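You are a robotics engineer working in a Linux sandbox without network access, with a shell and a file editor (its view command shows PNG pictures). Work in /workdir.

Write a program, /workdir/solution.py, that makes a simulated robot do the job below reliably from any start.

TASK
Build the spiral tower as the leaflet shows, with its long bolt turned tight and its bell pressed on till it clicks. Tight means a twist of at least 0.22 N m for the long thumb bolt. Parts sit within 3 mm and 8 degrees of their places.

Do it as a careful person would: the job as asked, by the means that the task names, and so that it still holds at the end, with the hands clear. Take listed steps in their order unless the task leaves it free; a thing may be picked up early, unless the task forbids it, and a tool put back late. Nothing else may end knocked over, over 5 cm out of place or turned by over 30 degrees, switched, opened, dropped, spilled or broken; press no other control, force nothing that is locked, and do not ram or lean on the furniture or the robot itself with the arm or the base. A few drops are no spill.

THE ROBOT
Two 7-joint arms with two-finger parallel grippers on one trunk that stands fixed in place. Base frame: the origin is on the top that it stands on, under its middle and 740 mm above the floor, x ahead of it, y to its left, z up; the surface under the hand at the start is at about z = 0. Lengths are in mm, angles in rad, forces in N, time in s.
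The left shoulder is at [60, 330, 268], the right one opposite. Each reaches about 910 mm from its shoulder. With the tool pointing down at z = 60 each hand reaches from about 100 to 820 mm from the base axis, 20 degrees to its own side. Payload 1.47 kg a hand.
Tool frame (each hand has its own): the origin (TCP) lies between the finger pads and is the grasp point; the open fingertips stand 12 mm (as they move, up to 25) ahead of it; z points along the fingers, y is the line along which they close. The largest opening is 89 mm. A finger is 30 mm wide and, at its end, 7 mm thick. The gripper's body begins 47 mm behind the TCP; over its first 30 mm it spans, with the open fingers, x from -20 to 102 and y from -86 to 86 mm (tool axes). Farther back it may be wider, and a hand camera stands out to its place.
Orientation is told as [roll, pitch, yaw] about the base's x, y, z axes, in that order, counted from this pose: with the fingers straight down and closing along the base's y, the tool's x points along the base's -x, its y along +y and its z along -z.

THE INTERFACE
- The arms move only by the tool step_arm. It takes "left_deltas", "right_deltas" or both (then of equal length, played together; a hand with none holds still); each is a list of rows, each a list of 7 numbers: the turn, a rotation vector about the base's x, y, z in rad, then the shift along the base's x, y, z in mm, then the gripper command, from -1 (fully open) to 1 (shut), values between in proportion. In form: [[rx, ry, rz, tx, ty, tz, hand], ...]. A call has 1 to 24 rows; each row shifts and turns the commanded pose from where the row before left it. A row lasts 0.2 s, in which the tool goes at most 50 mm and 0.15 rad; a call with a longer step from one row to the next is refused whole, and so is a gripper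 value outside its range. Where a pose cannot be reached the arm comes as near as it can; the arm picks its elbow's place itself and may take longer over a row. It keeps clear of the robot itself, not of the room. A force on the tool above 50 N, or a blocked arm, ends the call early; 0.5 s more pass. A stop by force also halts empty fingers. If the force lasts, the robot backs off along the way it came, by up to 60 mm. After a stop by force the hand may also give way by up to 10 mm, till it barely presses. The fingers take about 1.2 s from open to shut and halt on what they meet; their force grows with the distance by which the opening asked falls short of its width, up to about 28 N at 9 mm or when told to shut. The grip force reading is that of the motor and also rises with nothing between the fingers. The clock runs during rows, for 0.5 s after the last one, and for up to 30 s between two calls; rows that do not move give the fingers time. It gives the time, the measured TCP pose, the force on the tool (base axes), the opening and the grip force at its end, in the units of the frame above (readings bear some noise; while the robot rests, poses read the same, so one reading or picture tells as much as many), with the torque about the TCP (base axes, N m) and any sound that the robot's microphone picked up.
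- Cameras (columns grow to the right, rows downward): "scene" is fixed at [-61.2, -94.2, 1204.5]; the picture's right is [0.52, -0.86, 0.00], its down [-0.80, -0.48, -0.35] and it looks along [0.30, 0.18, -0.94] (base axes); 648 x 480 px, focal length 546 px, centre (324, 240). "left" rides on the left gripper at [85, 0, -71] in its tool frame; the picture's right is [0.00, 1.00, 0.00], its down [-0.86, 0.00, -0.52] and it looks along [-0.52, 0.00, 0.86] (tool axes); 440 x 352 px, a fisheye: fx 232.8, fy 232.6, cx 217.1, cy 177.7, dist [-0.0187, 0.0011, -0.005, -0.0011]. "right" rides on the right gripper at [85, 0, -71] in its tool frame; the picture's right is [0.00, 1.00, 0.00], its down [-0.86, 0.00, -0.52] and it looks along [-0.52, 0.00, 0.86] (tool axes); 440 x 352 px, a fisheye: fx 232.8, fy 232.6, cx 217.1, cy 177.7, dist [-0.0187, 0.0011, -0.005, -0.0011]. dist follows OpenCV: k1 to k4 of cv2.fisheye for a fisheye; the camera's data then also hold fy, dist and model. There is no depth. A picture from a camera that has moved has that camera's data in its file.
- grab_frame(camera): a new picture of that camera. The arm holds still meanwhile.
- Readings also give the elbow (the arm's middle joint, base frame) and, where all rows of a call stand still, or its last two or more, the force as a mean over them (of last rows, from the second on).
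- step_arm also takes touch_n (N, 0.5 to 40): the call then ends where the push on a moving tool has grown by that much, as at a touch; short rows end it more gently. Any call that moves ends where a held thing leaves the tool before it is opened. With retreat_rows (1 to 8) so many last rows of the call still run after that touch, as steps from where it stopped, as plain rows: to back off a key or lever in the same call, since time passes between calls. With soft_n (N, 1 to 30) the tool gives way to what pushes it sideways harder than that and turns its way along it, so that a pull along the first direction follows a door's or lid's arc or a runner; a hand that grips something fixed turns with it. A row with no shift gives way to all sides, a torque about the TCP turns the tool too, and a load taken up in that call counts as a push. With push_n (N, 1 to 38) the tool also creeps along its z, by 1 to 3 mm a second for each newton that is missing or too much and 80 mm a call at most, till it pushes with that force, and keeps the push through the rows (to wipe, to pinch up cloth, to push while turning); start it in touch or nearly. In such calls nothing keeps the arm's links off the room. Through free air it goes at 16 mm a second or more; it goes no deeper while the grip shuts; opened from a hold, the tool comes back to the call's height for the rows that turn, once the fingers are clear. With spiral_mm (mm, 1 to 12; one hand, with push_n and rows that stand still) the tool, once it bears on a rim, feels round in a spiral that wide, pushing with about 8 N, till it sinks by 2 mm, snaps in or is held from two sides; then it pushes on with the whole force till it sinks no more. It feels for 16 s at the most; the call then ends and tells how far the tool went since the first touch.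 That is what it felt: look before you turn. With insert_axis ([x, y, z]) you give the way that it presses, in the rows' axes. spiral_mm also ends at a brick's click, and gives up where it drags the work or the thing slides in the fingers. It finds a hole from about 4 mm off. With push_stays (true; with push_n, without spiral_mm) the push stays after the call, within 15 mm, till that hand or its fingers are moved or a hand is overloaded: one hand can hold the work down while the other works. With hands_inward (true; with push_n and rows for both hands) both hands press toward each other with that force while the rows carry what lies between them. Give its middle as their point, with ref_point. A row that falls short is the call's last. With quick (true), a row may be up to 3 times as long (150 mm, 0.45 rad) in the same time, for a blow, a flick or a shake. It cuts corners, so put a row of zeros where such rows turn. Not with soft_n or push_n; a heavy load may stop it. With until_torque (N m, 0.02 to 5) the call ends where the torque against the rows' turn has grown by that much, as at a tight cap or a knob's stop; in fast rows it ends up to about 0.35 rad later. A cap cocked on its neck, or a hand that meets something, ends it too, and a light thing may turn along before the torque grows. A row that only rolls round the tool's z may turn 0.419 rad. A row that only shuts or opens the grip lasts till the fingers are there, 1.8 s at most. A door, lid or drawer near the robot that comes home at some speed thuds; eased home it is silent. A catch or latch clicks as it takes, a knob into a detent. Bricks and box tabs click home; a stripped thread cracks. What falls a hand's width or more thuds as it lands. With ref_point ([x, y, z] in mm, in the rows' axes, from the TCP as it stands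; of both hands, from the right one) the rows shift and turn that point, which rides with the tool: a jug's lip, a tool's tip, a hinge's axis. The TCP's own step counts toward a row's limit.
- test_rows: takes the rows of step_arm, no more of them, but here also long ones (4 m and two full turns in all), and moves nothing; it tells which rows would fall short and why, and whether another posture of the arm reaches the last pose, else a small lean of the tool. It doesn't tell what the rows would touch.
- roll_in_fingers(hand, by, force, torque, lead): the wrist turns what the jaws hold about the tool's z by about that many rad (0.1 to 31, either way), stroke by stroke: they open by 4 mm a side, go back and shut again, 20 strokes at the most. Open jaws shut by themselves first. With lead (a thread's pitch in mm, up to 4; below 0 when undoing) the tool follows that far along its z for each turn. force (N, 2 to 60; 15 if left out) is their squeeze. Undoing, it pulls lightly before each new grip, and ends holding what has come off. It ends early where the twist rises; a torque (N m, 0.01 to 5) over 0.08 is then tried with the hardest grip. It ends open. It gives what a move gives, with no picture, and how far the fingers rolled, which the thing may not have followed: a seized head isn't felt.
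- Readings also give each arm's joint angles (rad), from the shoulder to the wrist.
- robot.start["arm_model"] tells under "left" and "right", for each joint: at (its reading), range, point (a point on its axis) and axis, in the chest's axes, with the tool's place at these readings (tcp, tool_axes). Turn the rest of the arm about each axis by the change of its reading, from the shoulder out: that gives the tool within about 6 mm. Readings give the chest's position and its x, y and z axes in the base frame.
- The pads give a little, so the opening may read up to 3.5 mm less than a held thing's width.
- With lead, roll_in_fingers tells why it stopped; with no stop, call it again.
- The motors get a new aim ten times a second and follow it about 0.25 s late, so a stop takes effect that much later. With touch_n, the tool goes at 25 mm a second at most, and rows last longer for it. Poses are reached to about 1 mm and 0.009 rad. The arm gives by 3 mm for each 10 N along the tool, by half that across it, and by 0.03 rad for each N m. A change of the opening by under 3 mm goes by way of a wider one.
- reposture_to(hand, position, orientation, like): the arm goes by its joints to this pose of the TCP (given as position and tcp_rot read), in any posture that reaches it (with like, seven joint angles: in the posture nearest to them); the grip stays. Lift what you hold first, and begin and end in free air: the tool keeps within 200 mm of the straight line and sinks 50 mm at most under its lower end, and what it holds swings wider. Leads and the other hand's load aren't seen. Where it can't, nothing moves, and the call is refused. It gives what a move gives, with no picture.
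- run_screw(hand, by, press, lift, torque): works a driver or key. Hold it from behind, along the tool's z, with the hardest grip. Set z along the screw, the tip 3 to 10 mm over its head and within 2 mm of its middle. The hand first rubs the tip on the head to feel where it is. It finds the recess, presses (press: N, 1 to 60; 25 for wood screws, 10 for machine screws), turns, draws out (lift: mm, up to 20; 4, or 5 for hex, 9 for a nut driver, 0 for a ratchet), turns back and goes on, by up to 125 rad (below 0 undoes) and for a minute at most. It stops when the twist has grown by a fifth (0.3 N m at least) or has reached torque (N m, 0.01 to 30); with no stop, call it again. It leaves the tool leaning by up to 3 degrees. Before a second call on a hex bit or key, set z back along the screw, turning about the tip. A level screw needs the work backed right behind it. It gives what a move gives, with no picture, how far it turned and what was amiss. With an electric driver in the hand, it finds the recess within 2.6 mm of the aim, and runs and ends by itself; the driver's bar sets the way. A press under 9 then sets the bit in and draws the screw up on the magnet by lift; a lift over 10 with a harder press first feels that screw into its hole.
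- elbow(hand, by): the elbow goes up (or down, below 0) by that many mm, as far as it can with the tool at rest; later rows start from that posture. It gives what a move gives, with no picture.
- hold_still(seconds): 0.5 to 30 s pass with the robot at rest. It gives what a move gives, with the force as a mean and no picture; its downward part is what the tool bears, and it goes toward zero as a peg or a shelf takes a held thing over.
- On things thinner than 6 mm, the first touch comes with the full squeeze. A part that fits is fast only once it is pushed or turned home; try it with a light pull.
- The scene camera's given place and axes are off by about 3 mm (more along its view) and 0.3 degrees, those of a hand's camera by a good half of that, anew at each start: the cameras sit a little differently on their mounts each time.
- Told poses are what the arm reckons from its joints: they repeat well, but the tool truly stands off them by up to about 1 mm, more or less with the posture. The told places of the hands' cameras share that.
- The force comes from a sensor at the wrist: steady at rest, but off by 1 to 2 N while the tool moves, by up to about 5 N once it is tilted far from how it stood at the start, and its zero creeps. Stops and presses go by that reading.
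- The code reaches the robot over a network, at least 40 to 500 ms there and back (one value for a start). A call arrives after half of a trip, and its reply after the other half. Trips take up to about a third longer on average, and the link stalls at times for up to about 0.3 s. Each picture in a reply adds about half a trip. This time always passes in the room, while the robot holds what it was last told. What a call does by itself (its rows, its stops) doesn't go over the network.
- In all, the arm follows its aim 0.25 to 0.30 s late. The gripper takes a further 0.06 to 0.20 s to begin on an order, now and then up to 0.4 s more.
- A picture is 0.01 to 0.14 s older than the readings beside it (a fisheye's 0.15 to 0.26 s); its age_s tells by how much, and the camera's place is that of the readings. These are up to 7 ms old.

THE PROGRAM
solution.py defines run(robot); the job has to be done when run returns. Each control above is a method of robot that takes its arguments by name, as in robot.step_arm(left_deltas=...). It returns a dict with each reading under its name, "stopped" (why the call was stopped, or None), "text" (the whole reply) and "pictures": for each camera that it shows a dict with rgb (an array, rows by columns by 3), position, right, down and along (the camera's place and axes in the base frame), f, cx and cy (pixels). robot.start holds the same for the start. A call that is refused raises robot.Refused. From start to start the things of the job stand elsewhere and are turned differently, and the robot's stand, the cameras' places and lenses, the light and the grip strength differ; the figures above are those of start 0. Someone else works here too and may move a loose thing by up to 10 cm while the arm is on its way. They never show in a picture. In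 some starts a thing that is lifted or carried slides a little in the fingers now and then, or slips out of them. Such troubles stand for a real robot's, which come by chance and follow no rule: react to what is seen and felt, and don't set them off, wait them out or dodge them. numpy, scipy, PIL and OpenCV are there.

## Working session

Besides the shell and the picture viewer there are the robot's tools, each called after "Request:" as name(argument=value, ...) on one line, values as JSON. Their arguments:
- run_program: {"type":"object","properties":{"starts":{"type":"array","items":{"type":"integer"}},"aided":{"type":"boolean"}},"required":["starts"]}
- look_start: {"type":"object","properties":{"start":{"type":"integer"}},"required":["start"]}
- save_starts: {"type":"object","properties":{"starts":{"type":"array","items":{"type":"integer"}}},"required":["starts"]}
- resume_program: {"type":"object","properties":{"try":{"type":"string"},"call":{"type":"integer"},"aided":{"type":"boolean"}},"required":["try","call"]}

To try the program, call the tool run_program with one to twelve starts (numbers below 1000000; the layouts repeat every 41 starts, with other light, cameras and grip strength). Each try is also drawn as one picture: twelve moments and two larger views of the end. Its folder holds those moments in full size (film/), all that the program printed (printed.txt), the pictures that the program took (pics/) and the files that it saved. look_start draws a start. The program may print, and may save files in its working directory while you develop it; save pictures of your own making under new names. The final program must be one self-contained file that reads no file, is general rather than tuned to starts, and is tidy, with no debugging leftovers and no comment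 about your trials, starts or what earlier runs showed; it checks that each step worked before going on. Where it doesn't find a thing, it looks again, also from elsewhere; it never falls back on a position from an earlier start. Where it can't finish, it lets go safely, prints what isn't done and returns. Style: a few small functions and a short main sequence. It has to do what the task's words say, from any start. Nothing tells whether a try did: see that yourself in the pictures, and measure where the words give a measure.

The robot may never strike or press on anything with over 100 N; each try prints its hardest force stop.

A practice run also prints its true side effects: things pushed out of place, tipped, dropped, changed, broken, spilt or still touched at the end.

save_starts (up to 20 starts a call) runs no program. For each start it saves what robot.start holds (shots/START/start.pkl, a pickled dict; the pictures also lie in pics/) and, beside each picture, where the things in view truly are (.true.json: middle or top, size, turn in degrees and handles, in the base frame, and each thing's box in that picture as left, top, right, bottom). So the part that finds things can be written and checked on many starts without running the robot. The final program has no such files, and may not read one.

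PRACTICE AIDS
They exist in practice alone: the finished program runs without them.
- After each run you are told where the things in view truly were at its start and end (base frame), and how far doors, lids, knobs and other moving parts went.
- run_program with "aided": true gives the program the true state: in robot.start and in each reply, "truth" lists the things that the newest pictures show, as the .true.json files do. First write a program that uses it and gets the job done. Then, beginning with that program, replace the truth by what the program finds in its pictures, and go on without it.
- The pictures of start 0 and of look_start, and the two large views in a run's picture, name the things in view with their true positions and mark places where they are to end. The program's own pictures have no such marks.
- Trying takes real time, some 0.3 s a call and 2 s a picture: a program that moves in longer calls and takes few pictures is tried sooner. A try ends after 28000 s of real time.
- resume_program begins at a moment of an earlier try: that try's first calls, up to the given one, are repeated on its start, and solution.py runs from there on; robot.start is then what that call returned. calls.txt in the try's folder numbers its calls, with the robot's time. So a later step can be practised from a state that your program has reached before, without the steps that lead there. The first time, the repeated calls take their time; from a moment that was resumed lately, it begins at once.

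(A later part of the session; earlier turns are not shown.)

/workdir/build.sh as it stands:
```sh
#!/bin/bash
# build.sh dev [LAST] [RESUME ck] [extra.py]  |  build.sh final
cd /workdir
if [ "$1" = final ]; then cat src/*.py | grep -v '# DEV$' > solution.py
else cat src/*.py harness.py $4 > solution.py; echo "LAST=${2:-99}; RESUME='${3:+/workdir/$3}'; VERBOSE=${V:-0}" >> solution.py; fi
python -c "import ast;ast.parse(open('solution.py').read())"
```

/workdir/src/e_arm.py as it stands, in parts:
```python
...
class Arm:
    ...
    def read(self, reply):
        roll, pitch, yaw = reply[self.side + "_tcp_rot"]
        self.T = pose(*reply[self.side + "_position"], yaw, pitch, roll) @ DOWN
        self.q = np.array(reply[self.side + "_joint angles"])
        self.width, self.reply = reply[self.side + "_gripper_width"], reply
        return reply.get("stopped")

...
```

```bash
cd /workdir && cat src/e_arm.py src/f_plan.py
```

```text
# ---------------------------------------------------------------- the hand and the room round it

DOWN = np.diag([-1.0, 1.0, -1.0, 1.0])
FULLY_OPEN, PLAY = 89.0, 9.0
BODY = [(-38, 38, -62, 62, -250, -45), (40, 104, -25, 25, -110, -48), (-78, -40, -25, 25, -180, -120)]


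class Trouble(Exception):
    """A step did not go as it should."""


def fingertip(opening):
    """How far the fingers reach ahead of the TCP; they swing forward as they close."""
    return np.sqrt(55 ** 2 - (35.5 - (FULLY_OPEN - opening) / 2) ** 2) - 30


def finger_boxes(opening, tip):
    """Pads, ribs and knuckles as (x0, x1, y0, y1, z0, z1) in the tool frame."""
    y = opening / 2
    one = [(-15, 15, y, y + 7, tip - 40, tip), (-7, 7, y + 7, y + 14, tip - 45, tip - 9),
           (-19, 19, y, y + 42, -80, tip - 42)]
    return [b for x0, x1, y0, y1, z0, z1 in one for b in ((x0, x1, y0, y1, z0, z1), (x0, x1, -y1, -y0, z0, z1))]


def hand_tris(T, opening):
    return apply(T, np.concatenate([box(*b) for b in finger_boxes(opening, fingertip(opening)) + BODY[:1]]))


@functools.lru_cache(None)
def hand_points(width, play):
    """Points that fill the fingers and the rest of a hand that is about to close on this width."""
    def filled(boxes, spacing):
        return np.array([p for b in boxes for p in itertools.product(
            *[np.linspace(lo, hi, int((hi - lo) / spacing) + 2) for lo, hi in np.reshape(b, (3, 2))])])
    boxes = finger_boxes(width + play, fingertip(width))
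    return filled(boxes[:4], 4.5), filled(boxes[4:] + BODY, 18)


class Heights:
    """The height of whatever stands on each square millimetre of the table."""

    def __init__(self, solids, walls):
        tris = np.concatenate(solids)
        tris = tris[np.cross(tris[:, 1] - tris[:, 0], tris[:, 2] - tris[:, 0])[:, 2] > 1e-3]
        tris = tris[np.argsort(tris[..., 2].max(1))]
        exact = fill(np.zeros(MAP_SIZE, np.float32), tris[..., :2] - MAP_CORNER, tris[..., 2].max(1).tolist())
        front, right = (np.array([walls.front, walls.right]) - MAP_CORNER).astype(int)
        exact[front:] = exact[:, :right] = 2000
        self.near, self.wide = cv2.dilate(exact, square(3)), cv2.dilate(exact, square(21))

    def at(self, points, wide=False):
        cells = np.clip(np.round(points[..., :2] - MAP_CORNER), 0, MAP_SIZE - 1).astype(int)
        return (self.wide if wide else self.near)[cells[..., 0], cells[..., 1]]

    def above(self, points, wide=False):
        """The least height of these points over what is below them."""
        return np.min(points[..., 2] - self.at(points, wide))

    def under_hand(self, T, width):
        """The room left under a hand that stands at T, a little more open than the width."""
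        fingers, body = hand_points(round(width), PLAY)
        return min(self.above(apply(T, fingers)), self.above(apply(T, body), wide=True) - 4)


class Walls(NamedTuple):
    right: float
    left: float
    front: float

    def enclose(self, point):
        return self.right < point[1] < self.left and 0 < point[0] < self.front


# ---------------------------------------------------------------- the arms

class Arm:
    def __init__(self, robot, side):
        self.robot, self.side, self.mount = robot, side, np.eye(4)
        self.model = {key: np.array(value, float) for key, value in robot.start["arm_model"][side].items()}
        self.chest = pose(*robot.start["chest position"])
        self.shoulder = apply(self.chest, self.model["point"][0])
        self.outward = np.sign(self.shoulder[1])
        self.command, self.load, self.solved, self.views = -1.0, None, {}, []
        self.read(robot.start)

    def read(self, reply):
        roll, pitch, yaw = reply[self.side + "_tcp_rot"]
        self.T = pose(*reply[self.side + "_position"], yaw, pitch, roll) @ DOWN
        self.q = np.array(reply[self.side + "_joint angles"])
        self.width, self.reply = reply[self.side + "_gripper_width"], reply
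        return reply.get("stopped")

    def chain(self, q):
        """The tool's pose, and a point on and the axis of each joint, at these joint angles."""
        m, R, t, points, axes = self.model, np.eye(3), self.chest[:3, 3], [], []
        for turn, point, axis in zip(Rotation.from_rotvec(m["axis"] * (q - m["at"])[:, None]).as_matrix(),
                                     m["point"], m["axis"]):
            points.append(R @ point + t)
            axes.append(R @ axis)
            R, t = R @ turn, points[-1] - R @ turn @ point
        T = np.eye(4)
        T[:3, :3], T[:3, 3] = R @ m["tool_axes"].T, R @ m["tcp"] + t
        return T, np.array(points), np.array(axes)

    def bend(self, T):
        """Joint angles, elbow straight up, that put the TCP and the tool's z as in T; the roll is left open."""
        wrist = T[:3, 3] - 247 * T[:3, 2] - self.shoulder
        q = np.array([np.arctan2(wrist[1], wrist[0]) * self.model["axis"][0, 2], 0, 0, 2, 0, 1.2, 0])
        for _ in range(25):
            now, points, axes = self.chain(q)
            miss = np.r_[(T[:3, 3] - now[:3, 3]) / 300, T[:3, 2] - now[:3, 2]]
            if norm(miss) < 2e-3:
                return q
            J = np.c_[np.cross(axes, now[:3, 3] - points) / 300, np.cross(axes, now[:3, 2])].T * (1, 1, 0, 1, 1, 1, 0)
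            step = np.linalg.solve(J.T @ J + 1e-3 * np.eye(7), J.T @ miss)
            q = q + step * min(1, 0.5 / abs(step).max())
        return None

    def solve(self, T):
        """Joint angles for a tool pose that is well within reach, else None."""
        key = tuple(np.round(np.r_[T[:3, 3], 200 * T[:3, 2]]))
        if key not in self.solved:
            q = self.bend(T) if norm(T[:3, 3] - 247 * T[:3, 2] - self.shoulder) < 730 else None
            self.solved[key] = None if q is None else (q, *self.chain(q))
        if self.solved[key] is None:
            return None
        q, now, _, axes = self.solved[key]
        q = np.r_[q[:6], np.arctan2(np.cross(now[:3, 0], T[:3, 0]) @ axes[6], now[:3, 0] @ T[:3, 0])]
        low, high = np.transpose([(-2.6, 2.6), (-1.2, 1.8), (-1, 1), (0.65, 3.06), (-1.3, 1.3), (0.2, 2.7), (-2.85, 2.85)])
        return q if np.all((low < q) & (q < high)) else None

    def links(self, q):
        """Points on the underside of the elbow, the forearm and the wrist."""
        points = self.chain(q)[1]
        circle = np.array([(np.cos(a), np.sin(a), -0.6) for a in np.arange(12) * PI / 6])
        return np.concatenate([points[3] + 88 * circle, (points[3] + points[4]) / 2 + 75 * circle,
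                               points[4] + 62 * circle, points[6] + 55 * circle])

    def reaches(self, T, heights, rise=0):
        """Whether the arm can hold the tool at T and at a rise above it with its links clear."""
        postures = (self.solve(raised(T, z)) for z in {0, rise})
        return all(q is not None and heights.above(self.links(q), wide=True) > 0 for q in postures)

    def outline(self):
        """Points of the hand and of what it holds, in the tool frame."""
        points = hand_points(round(self.width), 0)
        return np.concatenate([points[0][::3], points[1]] + (
            [apply(self.load.held, self.load.kind.shape.points[::3])] if self.load else []))

    def rows(self, rows, **options):
        """Runs rows of (shift, turn); tells why they were stopped, if they were."""
        rows = [[*map(float, row[3:]), *map(float, row[:3]), self.command] for row in rows]
        for first in range(0, len(rows), 24):
            stopped = self.read(self.robot.step_arm(**{self.side + "_deltas": rows[first:first + 24]}, **options))
            if stopped:
                return stopped
        return None

    def line(self, T, step=20.0, **options):
        """Moves the tool straight to T."""
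        twist = twist_between(self.T, T)
        count = int(max(norm(twist[:3]) / step, norm(twist[3:]) / 0.08)) + 1
        return self.rows([twist / count] * count, **options)

    def settle(self, T, point=(0, 0, 0)):
        """Moves to T and corrects until a point that rides with the tool is closely there."""
        for _ in range(4):
            if self.line(T, 12):
                raise Trouble("the hand met something")
            if norm((apply(T, point) - apply(self.T, point)) * (1, 1, 0.3)) < 0.35:
                break

    def grip(self, opening):
        self.command = float(np.clip(1 - 2 * opening / FULLY_OPEN, -1, 1))
        self.rows([np.zeros(6)])

    def route(self, goal, heights):
        """The lowest level at which the joints can swing from here to above the goal, or None."""
        outline, here = self.outline(), self.solve(self.T)
        lowest = min(self.T[2, 3], goal[2, 3])
        for level in np.arange(lowest, max(self.T[2, 3], goal[2, 3], 300) + 60, 15):
            start, end = (self.solve(raised(T, max(0, level - T[2, 3]))) for T in (self.T, goal))
            start = self.q if start is None or here is None else self.q + start - here
            if end is not None and all(
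                    heights.above(apply(self.chain(q)[0], outline), wide=True) > 14
                    and (heights.above(self.links(q), wide=True) > 0 or norm(q - start) < 0.3)
                    for q in np.linspace(start, end, int(abs(end - start).max() / 0.05) + 2)):
                return level
        return None

    def go(self, goal, heights, detour=True):
        """Up, across by the joints and down: the elbow then stays where the plan has it."""
        level = self.route(goal, heights)
        if level is None and detour:
            self.go(self.resting(heights, (0.5, 0.2, 0.8)), heights, False)
            level = self.route(goal, heights)
        if level is None:
            raise Trouble("there is no clear way")
        above = raised(goal, max(0, level - goal[2, 3]))
        stopped = level > self.T[2, 3] + 2 and self.line(raised(self.T, level - self.T[2, 3]), 25)
        try:
            stopped = stopped or self.read(self.robot.reposture_to(
                hand=self.side, position=above[:3, 3].tolist(), like=self.solve(above).tolist(),
                orientation=Rotation.from_matrix((above @ DOWN)[:3, :3]).as_euler("xyz").tolist()))
        except self.robot.Refused as refusal:
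            stopped = str(refusal)
        stopped = stopped or (level > goal[2, 3] + 2 and self.line(goal, 25))
        if stopped:
            raise Trouble(stopped)

    def resting(self, heights, bearings=(-0.9, -0.7, -0.5, -0.3, -0.1, 0.1, 0.3)):
        """A raised pose at the first free bearing from the shoulder; bearings count toward the other arm."""
        for bearing in bearings:
            T = pose(*self.shoulder[:2], 260, -bearing * self.outward) @ pose(340, yaw=PI) @ DOWN
            if self.reaches(T, heights) and heights.above(apply(T, self.outline()), wide=True) > 40 \
                    and heights.above(apply(raised(T, -20) @ pose(y=self.outward * 35), self.outline()), wide=True) > 0:
                return T
        raise Trouble("the arm has no room")

    def look(self, others=()):
        """A picture taken at rest; the hand and the other given triangles are known to block it."""
        self.rows([np.zeros(6)])
        picture = self.robot.grab_frame(camera=self.side)["pictures"][self.side]
        return View(picture, self.mount, [hand_tris(self.T, self.width), ROBOT_FEET, *others])


# ---------------------------------------------------------------- choosing grips

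LOOK_HEIGHT, HOVER = 70.0, 22.0
LEANS = np.radians([0, 15, -15, 25, -25, 35, -35, 45, -45, 60, -60, 75, -75, 90, -90])


class Move(NamedTuple):
    cost: float
    arm: Arm
    hold: np.ndarray    # the tool's pose in the part's frame
    width: float
    fits: bool          # whether the part can go onto its seat in this grip
    goal: np.ndarray = None


def holds(part, heights):
    """(cost, hold, width, fits) for each way in which a hand could close on the part as it lies."""
    for grip, flip, lean in itertools.product(part.kind.grips, (0, PI), LEANS):
        turn = pose(*grip.point, grip.angle - PI / 2 + flip, lean) @ DOWN
        slopes = (part.T @ turn)[2, :3]
        tilt = np.arccos(np.clip(-slopes[2], -1, 1))
        if tilt > 0.95 or abs(slopes[1]) > 0.2:
            continue
        for side in (0, 7, 12) if tilt > 0.2 else (0,):
            T = part.T @ turn @ pose(side * np.sign(slopes[0]), 0, grip.depth - fingertip(grip.width))
            lift = max(0, 0.2 - heights.under_hand(T, grip.width))
            x, _, z = apply(inv(raised(T, lift)) @ part.T, grip.point)
            depth = fingertip(grip.width) - z
            if abs(x) < 13.5 and depth > min(1.5, grip.depth - 1):
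                fits = grip.fits and (0.5 < abs(lean) < 0.8 if part.kind is BOLT else lean == 0)
                cost = 2 * tilt + 2 * lift / grip.depth + side / 20 + (not grip.fits) / 2
                yield cost, inv(part.T) @ raised(T, lift), grip.width, fits
                break


def strain(arm, T):
    """How awkward a pose is for the arm."""
    q = arm.solve(T)
    return max(0, abs(q[6]) - 2.2) + 2 * max(0, 1.1 - q[3], q[3] - 2.9) + abs(q[4]) / 2 + abs(q[0]) / 4


def pickups(part, arms, heights):
    """The moves that pick the part up, best first; heights holds each arm's map."""
    options = []
    for arm in arms:
        for cost, hold, width, fits in holds(part, heights[arm]):
            T = part.T @ hold
            if arm.reaches(T, heights[arm], LOOK_HEIGHT):
                away = twist_between(arm.T, raised(T, LOOK_HEIGHT))
                cost += strain(arm, T) + min(norm(away[:3]) / 60 + 2 * norm(away[3:]), 0.7)
                options.append(Move(cost, arm, hold, width, fits))
    return sorted(options, key=lambda move: move.cost)


def deliveries(move, goals, heights, rise):
    """The move, completed by each of the goals at which its hand can let go."""
    for goal in goals:
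        T = goal @ move.hold
        if move.arm.reaches(T, heights, rise) and heights.under_hand(T, move.width) > 0:
            turn = abs(move.arm.solve(T)[6] - move.arm.q[6]) / 8 if move.arm.load else 0
            yield move._replace(cost=move.cost + strain(move.arm, T) + turn, goal=goal)


def seatings(kind, seat):
    count = kind.turns or 24
    return [seat @ pose(yaw=2 * PI * i / count) for i in range(count)]


def direct_move(part, seat, arms, heights):
    """The best move that takes the part straight to its seat, or None."""
    options = [done for move in pickups(part, arms, heights) if move.fits
               for done in deliveries(move, seatings(part.kind, seat), heights[move.arm], part.kind.socket + HOVER)]
    return min(options, key=lambda move: move.cost, default=None)


def free_places(part, heights):
    """Poses in which the part would lie on a bare level patch, the nearest to the arms' best reach first."""
    rest = resting_poses(part.kind)[0]
    rest = pose(*-apply(rest, part.kind.shape.corners.mean(0))[:2]) @ rest
    points = apply(rest, part.kind.shape.points[::2])
    spots = itertools.product(range(240, 521, 28), range(-560, 561, 28))
    for x, y in sorted(spots, key=lambda spot: norm(spot - part.middle[:2]) + 2 * abs(spot[0] - 370) + abs(spot[1])):
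        for yaw in np.arange(8) * PI / 4 + heading(part.T @ inv(rest)):
            floor = heights.at(apply(pose(x, y, 0, yaw), points), wide=True)
            if floor.max() < TRAY_FLOOR + 0.1 and np.ptp(floor) < 0.1:
                yield pose(x, y, floor[0], yaw) @ rest


def staging_move(part, seat, arms, heights, cleared):
    """A move that lays the part where it can be taken to its seat; cleared holds the maps without it."""
    moves = pickups(part, arms, heights)[:40]
    for place in itertools.islice(free_places(part, cleared[arms[0]]), 1500):
        options = [done for move in moves for done in deliveries(move, [place], cleared[move.arm], HOVER)]
        if options and direct_move(Part(part.kind, place), seat, arms, cleared):
            return min(options, key=lambda move: move.cost)._replace(fits=False)
    return None
```

```bash
cd /workdir && cat src/g_job.py harness.py dev.py vlib.py
```

```text
# ---------------------------------------------------------------- the job

class Job:
    def __init__(self, robot):
        self.robot, self.arms = robot, [Arm(robot, "left"), Arm(robot, "right")]
        self.parts, self.base, self.parked = [], None, set()
        self.walls, self.leaflet = Walls(-470, 800, 665), []
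        self.fixtures = [apply(pose(475, y), LEAFLET) for y in (-220, 0, 220)]

    def heights(self, arm=None, without=None):
        """The map of heights; for one arm, it has the other arm on it."""
        solids = [ROBOT_FEET, *self.fixtures, *[part.tris for part in self.parts if part is not without]]
        for other in self.arms if arm else ():
            if other is not arm:
                _, joints, _ = other.chain(other.q)
                solids += [lathe([(0, 0), (75, 0), (75, 700), (0, 700)], 12, *point[:2])
                           for point in (joints[4], joints[6], other.T[:3, 3], apply(other.T, CAMERA / 2))]
        return Heights(solids, self.walls)

    def use(self, arm):
        """Moves the other arm out of this one's way."""
        for other in self.arms:
            if other is not arm and other not in self.parked:
                heights = self.heights(other)
                other.go(other.resting(heights), heights)
        self.parked = set(self.arms) - {arm}
        return arm

    def go(self, arm, goal):
        self.use(arm).go(goal, self.heights(arm, without=arm.load))

    def look(self, arm):
        return arm.look(self.leaflet)

    # ---- looking over the table

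    def overview(self, x, y, height):
        """A view straight down from this place, by the nearer hand that gets there, or None."""
        for arm, turn in itertools.product(sorted(self.arms, key=lambda a: abs(a.shoulder[1] - y)), (1.57, 2.4, 3.14)):
            T = pose(x, y, height, -arm.outward * turn, 0.54) @ DOWN @ pose(*-CAMERA)
            heights = self.heights()
            if arm.reaches(T, heights) and heights.under_hand(T, FULLY_OPEN) > 40:
                self.go(arm, T)
                arm.views.append(self.look(arm))
                return arm.views[-1]
        return None

    def sweep(self, x=380, height=340):
        rows = self.walls.right + np.linspace(170, 1070, 6)
        views = [self.overview(x, y, height) for y in [*rows[rows > 0], *rows[rows <= 0][::-1]][::-1]]
        return [view for view in views if view]

    def survey(self):
        """Finds the walls, the leaflet, the trays and all the parts, and calibrates both hand cameras."""
        right = self.arms[1]
        first = View(self.robot.start["pictures"]["right"], right.mount, [hand_tris(right.T, right.width), ROBOT_FEET])
        self.walls = self.walls._replace(right=border([Plan(first)], 1, -440, -1000) or self.walls.right)
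        views = self.sweep()
        stand = find_leaflet([Plan(view) for view in views])
        self.fixtures = [apply(stand, LEAFLET)]
        self.leaflet = [apply(stand @ pose(pitch=LEAFLET_LEAN), box(-5, 5, -208, 208, -5, 315))]
        for view in views:
            view.hidden += self.leaflet
        plans = [Plan(view) for view in views]
        self.walls = Walls(border(plans, 1, -440, -1000) or self.walls.right, border(plans, 1, 380, 1000) or 800,
                           border(plans, 0, 620, 900) or self.walls.front)
        note("walls", self.walls, stand[:2, 3])  # DEV
        self.base, = self.search([BASE], plans)
        for arm in self.arms:
            self.calibrate(arm)
        plans = [Plan(view) for view in views]
        for tray in spot(plans, [TRAY, TRAY], [], self.walls.enclose):
            T = refine(views, TRAY.shape, pose(*tray.T[:2, 3], 0, wrap(4 * heading(tray.T)) / 4), [5, 5, 0.1, 1e-3, 1e-3, 0.05])
            self.fixtures += [apply(T, TRAY.shape.tris)] + [apply(T, HOLDERS)] * int(T[1, 3] < self.base.T[1, 3])
            note("tray", T[:2, 3], heading(T))  # DEV
        self.search(KINDS[1:], plans)

    def search(self, kinds, plans, fallen=False):
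        """Adds parts of these kinds to the known ones, looking from other places for any that are missed."""
        found, wanted = [], list(kinds)
        for again in (None, (380, 340), (290, 270), (480, 330)):
            plans = [Plan(view) for view in self.sweep(*again)] if again else plans
            for part in spot(plans, wanted, self.parts, self.walls.enclose, fallen or bool(again)):
                wanted.remove(part.kind)
                found.append(part)
                self.parts.append(part)
            if not wanted:
                return found
        raise Trouble("not found: " + ", ".join(kind.name for kind in wanted))

    def calibrate(self, arm):
        """Measures how the arm's camera sits from pictures all round the base."""
        heights, toward = self.heights(), self.base.middle[:2] - arm.shoulder[:2]
        middle = arm.shoulder[:2] + toward * np.clip(norm(toward), 300, 620) / norm(toward)
        middle[0] = min(middle[0], 380)
        bearing, views = np.arctan2(*(middle - arm.shoulder[:2])[::-1]), []
        for turn, z in ((0.7, 190), (2.3, 120), (4.0, 190), (5.6, 120)):
            T = pose(*middle, z, bearing + turn) @ DOWN
            if arm.reaches(T, heights) and heights.under_hand(T, FULLY_OPEN) > 30:
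                self.go(arm, T)
                views.append(self.look(arm))
        arm.mount, self.base.T = calibrate(views, BASE.shape, self.base.T)
        for view in arm.views:
            view.frame = view.told @ arm.mount
        note("mount", arm.side, twist_between(np.eye(4), arm.mount) * [1, 1, 1, 57, 57, 57], self.base.T[:3, 3], heading(self.base.T), [round(match(v, BASE.shape, self.base.T), 2) for v in views])  # DEV

    # ---- finding one part exactly

    def measure(self, view, part):
        """Fits a loose part's pose to a close view; tells how well it then matches."""
        shape, floor = part.kind.shape, self.heights(without=part).at(part.middle)
        T = raised(part.T, (TRAY_FLOOR if floor > 2 else 0) - apply(part.T, shape.corners)[:, 2].min())
        T = shuffle(view, shape, T, 7, 0.03 if part.kind is BOLT else 0.12 * bool(part.kind.turns or T[2, 2] < 0.9))
        flat = refine([view], shape, T, [3, 3, 0.05, 1e-3, 1e-3, 0.1])
        free = refine([view], shape, flat, [3, 3, 2.5, 0.06, 0.06, 0.1], reaches=(6, 5, 4, 4, 3, 3, 2, 2))
        scores = match(view, shape, flat), match(view, shape, free) - 0.04
        part.T = flat if scores[0] > scores[1] else free
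        if not part.kind.turns and abs(part.T[2, 2]) < 0.9:
            part.T = part.T @ pose(yaw=np.arctan2(part.T[2, 1], part.T[2, 0]))
        note("measure", part.kind.name, np.round(scores, 2), part.T[:3, 3], twist_between(flat, free), keep=(view, part.kind.name, part.T))  # DEV
        return max(scores)

    def locate(self, arm, part):
        """Looks closely at a part; if it is not as expected, finds it anew."""
        view = self.look(arm)
        if self.measure(view, part) < 0.4:
            self.parts.remove(part)
            found, = self.search([part.kind], [Plan(view)], fallen=True)
            self.parts[-1], part.T = part, found.T
            return False
        return True

    # ---- moving parts

    def plan(self, part, seat):
        heights = dict.fromkeys(self.arms, self.heights())
        move = direct_move(part, seat, self.arms, heights) or staging_move(
            part, seat, self.arms, heights, dict.fromkeys(self.arms, self.heights(without=part)))
        if move is None:
            raise Trouble("no grip found for the " + part.kind.name)
        note("plan", move.arm.side, round(move.cost, 2), move.fits, move.hold[:3, 3], move.hold[:3, 2], move.goal[:3, 3])  # DEV
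        return move

    def fetch(self, part, seat):
        """Takes the part into a grip in which it can be seated, laying it down elsewhere first if need be."""
        seen = False
        for _ in range(10):
            move = self.plan(part, seat)
            arm, above = move.arm, raised(part.T @ move.hold, LOOK_HEIGHT)
            away = twist_between(arm.T, above)
            if not seen or norm(away[:3]) > 15 or norm(away[3:]) > 0.25:
                self.go(arm, above)
                arm.grip(FULLY_OPEN)
                seen = self.locate(arm, part)
                continue
            self.pick(move, part)
            if move.fits:
                return arm
            self.lay(arm, part, move.goal)
            seen = False
        raise Trouble("could not get hold of the " + part.kind.name)

    def pick(self, move, part):
        arm, T = move.arm, part.T @ move.hold
        arm.grip(move.width + PLAY)
        arm.line(raised(T, 50))
        arm.line(raised(T, 12), touch_n=8)
        arm.settle(raised(T, 12))
        stopped = arm.line(T, 2, touch_n=8)
        note("down", stopped, twist_between(T, arm.T), arm.reply[arm.side + "_contact_force"])  # DEV
        arm.grip(0)
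        view = self.look(arm)
        fitted = refine([view], part.kind.shape, shuffle(view, part.kind.shape, part.T, 3, 0.06 * bool(part.kind.turns)),
                        [2, 2, 0.2 if part.T[2, 2] > 0.9999 else 1.5, 0.01, 0.01, 0.1])
        note("gripped", arm.width, match(view, part.kind.shape, fitted), twist_between(part.T, fitted), arm.reply[arm.side + "_contact_force"], keep=(view, part.kind.name, fitted))  # DEV
        if abs(arm.width - move.width) > 5:
            raise Trouble("the fingers missed the " + part.kind.name)
        arm.load, part.held, part.width = part, inv(arm.T) @ fitted, arm.width

    def sight_load(self, arm, part):
        """Takes a picture and corrects how the part lies in the fingers."""
        view, shape = self.look(arm), part.kind.shape
        if abs(arm.width - part.width) > 5:
            raise Trouble("the " + part.kind.name + " has slipped out")
        expected = arm.T @ part.held
        T = shuffle(view, shape, expected, 5, 0, np.array([UP, 0.1 * arm.T[:3, 1]]))
        part.T = refine([view], shape, T, [0.4, 0.4, 3, 0.02, 0.02, 0.03], expected)
        note("in hand", arm.width, match(view, shape, part.T), twist_between(expected, part.T), keep=(view, part.kind.name, part.T))  # DEV
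        part.held = inv(arm.T) @ part.T
        view.hidden.append(part.tris)
        return view

    def release(self, arm, part):
        part.T, arm.load = arm.T @ part.held, None
        arm.grip(part.width + PLAY + 2)
        arm.line(raised(arm.T, 30))

    def lay(self, arm, part, place):
        self.go(arm, raised(place, HOVER) @ inv(part.held))
        self.sight_load(arm, part)
        arm.line(raised(place, 5) @ inv(part.held))
        arm.line(raised(place, -1) @ inv(part.held), 1.5, touch_n=3)
        self.release(arm, part)

    def aim(self, view, receiver, place):
        """The seat's pose, corrected by where the view shows the part that receives it."""
        view.hidden += [part.tris for part in self.parts if part.seated and part is not receiver]
        T = refine([view], receiver.kind.shape, receiver.T, [1.5, 1.5, 0.05, 1e-3, 1e-3, 0.02], reaches=(3, 3, 2, 2, 2))
        note("aim", match(view, receiver.kind.shape, T), len(view.edges(receiver.kind.shape, T)), twist_between(receiver.T, T), keep=(view, receiver.kind.name, T))  # DEV
        return T @ inv(receiver.T) @ self.base.T @ place

    def insert(self, arm, part, seat):
        """Lowers the part onto its seat, feeling round for it if it meets a rim."""
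        goal, depth = seat @ inv(part.held), part.kind.socket
        arm.settle(raised(goal, depth + 2.5), part.held[:3, 3])
        for attempt in range(3):
            stopped = arm.line(raised(goal, -1.5), 1.5 if depth < 20 else 5, touch_n=6)
            left = twist_between(seat, arm.T @ part.held)
            note("insert", stopped and stopped[:60], left, arm.reply[arm.side + "_contact_force"], arm.reply.get("sound"))  # DEV
            if left[2] < (9 if part.kind is BOLT else 1.8):
                return
            arm.rows([np.zeros(6)] * 2, push_n=10, spiral_mm=3, insert_axis=[0, 0, -1])
            left = twist_between(seat, arm.T @ part.held)
            note("spiral", left, arm.reply["text"].split("chest position")[0].split("\n")[-3:], arm.reply["stopped"])  # DEV
            if left[2] < (9 if part.kind is BOLT else 1.8):
                return
            arm.settle(raised(goal, depth + 2.5), part.held[:3, 3])
        raise Trouble("the " + part.kind.name + " does not go in")

    def fit(self, kind, onto, place):
        receiver = [part for part in self.parts if part.kind is onto and (part.seated or onto is BASE)]
        receiver = max(receiver, key=lambda part: part.T[2, 3])
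        part = min((p for p in self.parts if p.kind is kind and not p.seated), key=lambda p: norm(p.middle - self.base.middle))
        arm = self.fetch(part, self.base.T @ place)
        move = Move(0, arm, inv(part.held), part.width, True)
        seats = seatings(kind, self.base.T @ place)
        goal = min(deliveries(move, seats, self.heights(without=part), kind.socket + HOVER), key=lambda m: m.cost).goal
        place = inv(self.base.T) @ goal
        self.go(arm, raised(goal, kind.socket + HOVER) @ inv(part.held))
        seat = self.aim(self.sight_load(arm, part), receiver, place)
        self.insert(arm, part, seat)
        self.release(arm, part)
        view = self.look(arm)
        T = refine([view], kind.shape, seat, [1, 1, 3, 0.03, 0.03, 0.03])
        note("after", match(view, kind.shape, seat), match(view, kind.shape, T), twist_between(seat, T), keep=(view, kind.name, T))  # DEV
        part.T, part.seated = self.base.T @ place, True


def run(robot):
    job = Job(robot)
    job.survey()
    for step in STEPS:
        job.fit(*step)


# ================= development harness
import pickle, time, traceback, os
np.set_printoptions(precision=2, suppress=True, linewidth=200)
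_S = dict(log=None, kept=[], t=0, n=0, t0=0)
def note(*a, keep=None):
    if keep:
        v = keep[0]; _S['kept'].append((v.lens, v.frame, [h.astype('f') for h in v.hidden], *keep[1:])); a = (*a, '#%d' % (len(_S['kept']) - 1))
    print('%d %.0f/%.0f' % (_S['n'], _S['t'], time.time() - _S['t0']), *[round(float(x), 2) if isinstance(x, (float, np.floating)) else x for x in a], file=_S['log'], flush=True)
class _Robot:
    def __init__(s, r): s.r = r; s.start = r.start; s.Refused = r.Refused
    def __getattr__(s, name):
        def call(**k):
            try: r = getattr(s.r, name)(**k)
            except s.Refused as e: note('REFUSED', name, e); raise
            _S['n'] += 1
            if 'time_s' in r:
                dt = r['time_s'] - _S['t']; _S['t'] = r['time_s']
                extra = [l for l in r['text'].split('\n') if l and not l.startswith(('left_', 'right_', 'time_s', 'chest', 'stops so'))]
                if extra and extra != _S.get('extra'): note('  >', name, [e[:170] for e in extra])
                _S['extra'] = extra
                if name == 'reposture_to':
                    e = np.array(r[k['hand'] + '_joint angles']) - k['like']
                    if abs(e).max() > .06 or VERBOSE: note('  swing', k['hand'], np.round(k['position']), 'dt', round(dt, 1), 'dq', e)
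            return r
        return call
_KINDS = {k.name: k for k in KINDS}
class _P(pickle.Pickler):
    def persistent_id(s, o): return o.name if isinstance(o, Kind) else None
def _save(job, i):
    st = dict(parts=[(p.kind.name, p.T, p.seated) for p in job.parts], walls=tuple(job.walls), leaflet=job.leaflet, fixtures=job.fixtures,
              mounts=[a.mount for a in job.arms], n=_S['n'], step=i)
    pickle.dump(st, open('ck%02d.pkl' % i, 'wb')); note('=== step', i, STEPS[i][0].name if i < len(STEPS) else 'end')
def _load(job, f):
    st = pickle.load(open(f, 'rb')); job.parts = []
    for n, T, s in st['parts']: job.parts.append(Part(_KINDS[n], T)); job.parts[-1].seated = s
    job.base = [p for p in job.parts if p.kind is BASE][0]; job.walls = Walls(*st['walls']); job.leaflet = st['leaflet']; job.fixtures = st['fixtures']
    for a, m in zip(job.arms, st['mounts']): a.mount = m; a.command = float(np.clip(1 - 2 * a.width / 89, -1, 1))
    _S['n'] = st['n']; return st['step']
def run(robot):
    _S['log'] = open('log.txt', 'w'); _S['t0'] = time.time()
    if RESUME: robot.start.setdefault('arm_model', pickle.load(open(os.path.dirname(RESUME) + '/model.pkl', 'rb')))
    pickle.dump(robot.start['arm_model'], open('model.pkl', 'wb'))
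    job = Job(_Robot(robot)); i = 0
    try:
        if RESUME: first = _load(job, RESUME)
        else: job.survey(); first = 0
        for i in range(first, min(LAST, len(STEPS))):
            _save(job, i); job.fit(*STEPS[i])
        _save(job, i + 1)
        EXTRA(job)
    except Exception as e:
        note(traceback.format_exc()); print('FAILED step', i, repr(e)[:200])
    pickle.dump(_S['kept'], open('kept.pkl', 'wb'))
def EXTRA(job): pass
"""offline helpers: loads the sources and survey data"""
import pickle,glob,os,time,sys
for f in sorted(glob.glob('/workdir/src/*.py')): exec(compile(open(f).read(),f,'exec'))
import vlib
def note(*a,keep=None):
    if os.environ.get("DBG"): print(*a)
np.set_printoptions(precision=2,suppress=True,linewidth=170)
TRUTH=pickle.load(open('/workdir/truth.pkl','rb'))
def surveys():
    return {int(f.split('start')[1].split('/')[0]):[c for _,c,_,_ in pickle.load(open(f,'rb'))] for f in sorted(glob.glob('/workdir/runs/00[78]_*/survey.pkl'))}
NAMES={'base':'spiral tower base','chute':'run-out chute','green ramp':'spiral ramp','white ramp':'spiral ramp','thumb bolt':'long thumb bolt','funnel':'ball funnel','bell':'brass bell'}
def compare(parts,truth):
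    out=[]
    for p in parts:
        ts=[t for t in truth if t['name']==NAMES.get(p.kind.name,p.kind.name)]
        if not ts: out.append(f'{p.kind.name[-6:]}({p.middle[0]:.0f},{p.middle[1]:.0f}) s{p.score:.2f}'); continue
        t=min(ts,key=lambda t:norm(p.middle[:2]-t['centre'][:2])); e=norm(p.middle[:2]-t['centre'][:2])
        a=np.degrees(abs(wrap(heading(p.T)-np.radians(t['yaw'])))) if p.kind.turns==1 else 0
        if e>7 or a>7 or p.score<.3: out.append(f'{p.kind.name} e{e:.0f} a{a:.0f} s{p.score:.2f} t{t["tilt"]}')
    return out
import pickle,numpy as np,cv2,glob
def proj(c,P):
    d=P-c['position']; x=d@c['right'];y=d@c['down'];z=d@c['along']
    r=np.hypot(x,y); th=np.arctan2(r,z); k=c['dist']; t2=th*th
    td=th*(1+t2*(k[0]+t2*(k[1]+t2*(k[2]+t2*k[3]))))
    s=td/np.maximum(r,1e-9)
    return c['cx']+c['f']*x*s, c['cy']+c['fy']*y*s
def ortho(c,ctr,half,n=400,yaw=0):
    a,b=np.meshgrid(np.linspace(-half,half,n),np.linspace(half,-half,n))
    cs,sn=np.cos(yaw),np.sin(yaw)
    P=np.array(ctr,float)+np.stack([a*cs-b*sn,a*sn+b*cs,0*a],-1)
    u,v=proj(c,P); return cv2.remap(c['rgb'][...,::-1],u.astype('f'),v.astype('f'),cv2.INTER_CUBIC)
def facing(c,ctr,half,n=400):
    ctr=np.array(ctr,float); d=ctr-c['position']; d/=np.linalg.norm(d)
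    r=np.cross(d,[0,0,1.]); r/=np.linalg.norm(r); up=np.cross(r,d)
    a,b=np.meshgrid(np.linspace(-half,half,n),np.linspace(half,-half,n))
    P=ctr+a[...,None]*r+b[...,None]*up
    u,v=proj(c,P); return cv2.remap(c['rgb'][...,::-1],u.astype('f'),v.astype('f'),cv2.INTER_CUBIC)
def grid(ims,k):
    ims=list(ims)
    while len(ims)%k: ims.append(ims[0]*0)
    return np.vstack([np.hstack(ims[i:i+k]) for i in range(0,len(ims),k)])
def gam(im,g=0.6): return (255*(im/255.)**g).astype('uint8')
def ray(c,u,v):
    x=(u-c['cx'])/c['f']; y=(v-c['cy'])/c['fy']; td=np.hypot(x,y); th=td; k=c['dist']
    for _ in range(6):
        t2=th*th; th=td/(1+t2*(k[0]+t2*(k[1]+t2*(k[2]+t2*k[3]))))
    s=np.sin(th)/np.maximum(td,1e-9)
    return np.multiply.outer(x*s,c['right'])+np.multiply.outer(y*s,c['down'])+np.multiply.outer(np.cos(th),c['along'])
def onz(c,u,v,z):
    d=ray(c,u,v); return c['position']+d*((z-c['position'][2])/d[...,2])[...,None]
```

```bash
cd /workdir && sed -i 's/^FULLY_OPEN, PLAY = 89.0, 9.0$/CAMERA = np.array([85.0, 0.0, -71.0])\nFULLY_OPEN, PLAY = 89.0, 9.0/' src/e_arm.py && cat > lint.py <<'E'
import ast,sys,builtins,symtable
src=open('solution.py').read()
top=symtable.symtable(src,'s','exec')
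g={s.get_name() for s in top.get_symbols() if s.is_assigned() or s.is_imported() or s.is_namespace()}|set(dir(builtins))
used=set()
def walk(t):
    for s in t.get_symbols():
        if s.is_referenced() and (s.is_global() or t is top):
            used.add(s.get_name())
            if s.get_name() not in g: print('UNDEFINED',s.get_name(),'in',t.get_name())
    for c in t.get_children(): walk(c)
walk(top)
if len(sys.argv)>1: print('unused:',sorted(s.get_name() for s in top.get_symbols() if (s.is_assigned() or s.is_imported()) and s.get_name() not in used))
E
sed -i 's|^python -c "import ast.*|python lint.py|' build.sh && V=1 ./build.sh dev 6 && nproc && free -g && python -c "
import pickle
d=pickle.load(open('/workdir/truth.pkl','rb'))
for t in d[2]: print({k:v for k,v in t.items() if k not in ('box',)})
s=pickle.load(open('/workdir/shots/2/start.pkl','rb')); print(s.keys()); print(s['arm_model']['left'])
" | cut -c1-260
```

```text
2
               total        used        free      shared  buff/cache   available
Mem:               3           0           3           0           0           3
Swap:              0           0           0
{'name': 'spiral tower base', 'centre': [343.0, -33.0, 14.0], 'size': [224.0, 156.0, 28.0], 'yaw': 88.0, 'tilt': 0, 'foot_top_z': [0.0, 28.0]}
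{'name': 'foot drum', 'centre': [177.0, -74.0, 15.0], 'size': [39.0, 40.0, 30.0], 'yaw': 125.0, 'tilt': 0, 'foot_top_z': [0.0, 30.0]}
{'name': 'catch cup', 'centre': [420.0, -543.0, 8.0], 'size': [69.0, 69.0, 15.0], 'yaw': -110.0, 'tilt': 0, 'foot_top_z': [0.0, 15.0]}
{'name': 'run-out chute', 'centre': [384.0, -205.0, 21.0], 'size': [65.0, 21.0, 34.0], 'yaw': 102.0, 'tilt': 0, 'foot_top_z': [4.0, 38.0]}
{'name': 'spiral ramp', 'centre': [170.0, 35.0, 11.0], 'size': [73.0, 111.0, 22.0], 'yaw': 81.0, 'tilt': 0, 'foot_top_z': [0.0, 22.0]}
{'name': 'spiral ramp', 'centre': [381.0, 422.0, 15.0], 'size': [73.0, 111.0, 22.0], 'yaw': 101.0, 'tilt': 0, 'foot_top_z': [4.0, 26.0]}
{'name': 'spiral ramp', 'centre': [184.0, -196.0, 14.0], 'size': [73.0, 111.0, 22.0], 'yaw': -167.0, 'tilt': 4, 'foot_top_z': [-2.0, 29.0]}
{'name': 'spiral ramp', 'centre': [442.0, 275.0, 15.0], 'size': [73.0, 111.0, 22.0], 'yaw': -5.0, 'tilt': 0, 'foot_top_z': [4.0, 26.0]}
{'name': 'spiral ramp', 'centre': [522.0, 477.0, 14.0], 'size': [73.0, 111.0, 22.0], 'yaw': 26.0, 'tilt': 5, 'foot_top_z': [-2.0, 30.0]}
{'name': 'spiral ramp', 'centre': [256.0, 426.0, 15.0], 'size': [73.0, 111.0, 22.0], 'yaw': -3.0, 'tilt': 0, 'foot_top_z': [4.0, 26.0]}
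{'name': 'spiral ramp', 'centre': [345.0, 280.0, 15.0], 'size': [73.0, 111.0, 22.0], 'yaw': -6.0, 'tilt': 0, 'foot_top_z': [4.0, 26.0]}
{'name': 'funnel bracket', 'centre': [477.0, -284.0, 15.0], 'size': [55.0, 72.0, 22.0], 'yaw': -147.0, 'tilt': 0, 'foot_top_z': [4.0, 26.0]}
{'name': 'brass collar', 'centre': [564.0, -289.0, 4.0], 'size': [27.0, 27.0, 8.0], 'yaw': -98.0, 'tilt': 0, 'foot_top_z': [0.0, 8.0]}
{'name': 'ball funnel', 'centre': [475.0, -31.0, 16.0], 'size': [49.0, 47.0, 32.0], 'yaw': -141.0, 'tilt': 0, 'foot_top_z': [0.0, 32.0]}
{'name': 'bell post', 'centre': [448.0, -464.0, 22.0], 'size': [14.0, 14.0, 43.0], 'yaw': 72.0, 'tilt': 0, 'foot_top_z': [0.0, 43.0]}
{'name': 'long thumb bolt', 'centre': [307.0, -503.0, 11.0], 'size': [34.0, 29.0, 158.0], 'yaw': 168.0, 'tilt': 84, 'foot_top_z': [-12.0, 35.0]}
dict_keys(['stopped', 'text', 'time_s', 'left_position', 'left_tcp_rot', 'left_contact_force', 'left_wrist_torque', 'left_gripper_width', 'left_gripper_force', 'left_joint angles', 'left_elbow', 'right_position', 'right_tcp_rot', 'right_contact_force', 'right_
{'at': [0.53582, 0.1597, 0.17488, 1.54584, -0.02775, 1.43867, -2.42845], 'range': [[-3.05433, 3.05433], [-2.02458, 2.05949], [-3.05433, 3.05433], [-0.05236, 3.15905], [-3.05433, 3.05433], [-1.65806, 3.10669], [-3.05433, 3.05433]], 'point': [[60.0, 330.0, 0.0],
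```

Request:
run_program(starts=[2,14,25])

```text
start 2: the program ran to its end; ended at 274 s after 181 calls; force stops 0; side effects: none; picture: runs/011_start2/film.png
truly, at the start (base frame, mm): spiral tower base middle [343.0, -33.0, 14.0], turned 88.0 degrees; foot drum middle [177.0, -74.0, 15.0], turned 125.0 degrees; catch cup middle [420.0, -543.0, 8.0], turned -110.0 degrees; run-out chute middle [384.0, -205.0, 21.0], turned 102.0 degrees; spiral ramp middle [170.0, 35.0, 11.0], turned 81.0 degrees; spiral ramp middle [381.0, 422.0, 15.0], turned 101.0 degrees; spiral ramp middle [184.0, -196.0, 14.0], turned -167.0 degrees; spiral ramp middle [442.0, 275.0, 15.0], turned -5.0 degrees; spiral ramp middle [522.0, 477.0, 14.0], turned 26.0 degrees; spiral ramp middle [256.0, 426.0, 15.0], turned -3.0 degrees; spiral ramp middle [345.0, 280.0, 15.0], turned -6.0 degrees; funnel bracket middle [477.0, -284.0, 15.0], turned -147.0 degrees; brass collar middle [564.0, -289.0, 4.0], turned -98.0 degrees; ball funnel middle [475.0, -31.0, 16.0], turned -141.0 degrees; bell post middle [448.0, -464.0, 22.0], turned 72.0 degrees; long thumb bolt middle [307.0, -503.0, 11.0], turned 168.0 degrees
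truly, at the end (base frame, mm): spiral tower base middle [343.0, -35.0, 14.0], turned 88.0 degrees; foot drum middle [329.0, -74.0, 37.0], turned 88.0 degrees; catch cup middle [377.0, 25.0, 30.0], turned -33.0 degrees; run-out chute middle [375.0, -40.0, 39.0], turned 88.0 degrees; spiral ramp middle [328.0, -92.0, 57.0], turned 88.0 degrees; spiral ramp middle [381.0, 422.0, 15.0], turned 101.0 degrees; spiral ramp middle [184.0, -196.0, 14.0], turned -167.0 degrees; spiral ramp middle [329.0, -56.0, 69.0], turned -92.0 degrees; spiral ramp middle [522.0, 477.0, 14.0], turned 26.0 degrees; spiral ramp middle [256.0, 426.0, 15.0], turned -3.0 degrees; spiral ramp middle [345.0, 280.0, 15.0], turned -6.0 degrees; funnel bracket middle [477.0, -284.0, 15.0], turned -147.0 degrees; brass collar middle [564.0, -289.0, 4.0], turned -98.0 degrees; ball funnel middle [475.0, -31.0, 16.0], turned -141.0 degrees; bell post middle [448.0, -464.0, 22.0], turned 72.0 degrees; long thumb bolt middle [307.0, -503.0, 11.0], turned 168.0 degrees
FAILED step 5 Trouble('it found no way there; nothing moved')

start 14: the program ran to its end; ended at 158 s after 81 calls; force stops 0; side effects: none; picture: runs/011_start14/film.png
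truly, at the start (base frame, mm): spiral tower base middle [276.0, 156.0, 14.0], turned -83.0 degrees; foot drum middle [241.0, -57.0, 19.0], turned 23.0 degrees; catch cup middle [118.0, 33.0, 8.0], turned 43.0 degrees; run-out chute middle [558.0, -269.0, 17.0], turned -46.0 degrees; spiral ramp middle [204.0, 369.0, 15.0], turned 3.0 degrees; spiral ramp middle [338.0, 570.0, 16.0], turned -42.0 degrees; spiral ramp middle [267.0, -387.0, 11.0], turned 75.0 degrees; spiral ramp middle [398.0, 372.0, 15.0], turned -1.0 degrees; spiral ramp middle [549.0, 516.0, 11.0], turned -152.0 degrees; spiral ramp middle [180.0, 551.0, 16.0], turned 9.0 degrees; spiral ramp middle [301.0, 371.0, 15.0], turned -2.0 degrees; funnel bracket middle [221.0, -150.0, 15.0], turned 8.0 degrees; brass collar middle [431.0, -255.0, 8.0], turned -93.0 degrees; ball funnel middle [421.0, 167.0, 16.0], turned -65.0 degrees; bell post middle [192.0, -272.0, 26.0], turned -58.0 degrees; long thumb bolt middle [579.0, -186.0, 9.0], turned 99.0 degrees
truly, at the end (base frame, mm): spiral tower base middle [276.0, 156.0, 14.0], turned -83.0 degrees; foot drum middle [241.0, -57.0, 19.0], turned 23.0 degrees; catch cup middle [118.0, 33.0, 8.0], turned 43.0 degrees; run-out chute middle [558.0, -269.0, 17.0], turned -46.0 degrees; spiral ramp middle [204.0, 369.0, 15.0], turned 3.0 degrees; spiral ramp middle [338.0, 570.0, 16.0], turned -42.0 degrees; spiral ramp middle [267.0, -387.0, 11.0], turned 75.0 degrees; spiral ramp middle [398.0, 372.0, 15.0], turned -1.0 degrees; spiral ramp middle [549.0, 516.0, 11.0], turned -152.0 degrees; spiral ramp middle [180.0, 551.0, 16.0], turned 9.0 degrees; spiral ramp middle [301.0, 371.0, 15.0], turned -2.0 degrees; funnel bracket middle [221.0,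 -150.0, 15.0], turned 8.0 degrees; brass collar middle [431.0, -255.0, 8.0], turned -93.0 degrees; ball funnel middle [421.0, 167.0, 16.0], turned -65.0 degrees; bell post middle [192.0, -272.0, 26.0], turned -58.0 degrees; long thumb bolt middle [579.0, -186.0, 9.0], turned 99.0 degrees
FAILED step 0 Trouble('no grip found for the foot drum')

start 25: the program ran to its end; ended at 102 s after 47 calls; force stops 0; side effects: none; picture: runs/011_start25/film.png
truly, at the start (base frame, mm): spiral tower base middle [298.0, 76.0, 14.0], turned -166.0 degrees; foot drum middle [191.0, -285.0, 15.0], turned 149.0 degrees; catch cup middle [270.0, -479.0, 8.0], turned 147.0 degrees; run-out chute middle [477.0, -29.0, 17.0], turned 30.0 degrees; spiral ramp middle [248.0, 292.0, 15.0], turned 97.0 degrees; spiral ramp middle [344.0, 446.0, 15.0], turned 2.0 degrees; spiral ramp middle [333.0, -144.0, 16.0], turned -73.0 degrees; spiral ramp middle [455.0, 314.0, 15.0], turned 4.0 degrees; spiral ramp middle [441.0, 454.0, 15.0], turned 7.0 degrees; spiral ramp middle [170.0, 436.0, 12.0], turned -74.0 degrees; spiral ramp middle [359.0, 304.0, 15.0], turned 3.0 degrees; funnel bracket middle [295.0, -354.0, 15.0], turned -59.0 degrees; brass collar middle [425.0, -387.0, 8.0], turned 163.0 degrees; ball funnel middle [475.0, 44.0, 16.0], turned 97.0 degrees; bell post middle [628.0, -274.0, 22.0], turned -68.0 degrees; long thumb bolt middle [403.0, -264.0, 13.0], turned -66.0 degrees
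truly, at the end (base frame, mm): spiral tower base middle [298.0, 76.0, 14.0], turned -166.0 degrees; foot drum middle [191.0, -285.0, 15.0], turned 149.0 degrees; catch cup middle [270.0, -479.0, 8.0], turned 147.0 degrees; run-out chute middle [477.0, -29.0, 17.0], turned 30.0 degrees; spiral ramp middle [248.0, 292.0, 15.0], turned 97.0 degrees; spiral ramp middle [344.0, 446.0, 15.0], turned 2.0 degrees; spiral ramp middle [333.0, -144.0, 16.0], turned -73.0 degrees; spiral ramp middle [455.0, 314.0, 15.0], turned 4.0 degrees; spiral ramp middle [441.0, 454.0, 15.0], turned 7.0 degrees; spiral ramp middle [170.0, 436.0, 12.0], turned -74.0 degrees; spiral ramp middle [359.0, 304.0, 15.0], turned 3.0 degrees; funnel bracket middle [295.0, -354.0, 15.0], turned -59.0 degrees; brass collar middle [425.0, -387.0, 8.0], turned 163.0 degrees; ball funnel middle [475.0, 44.0, 16.0], turned 97.0 degrees; bell post middle [628.0, -274.0, 22.0], turned -68.0 degrees; long thumb bolt middle [403.0, -264.0, 13.0], turned -66.0 degrees
FAILED step 0 Trouble('there is no clear way')
```

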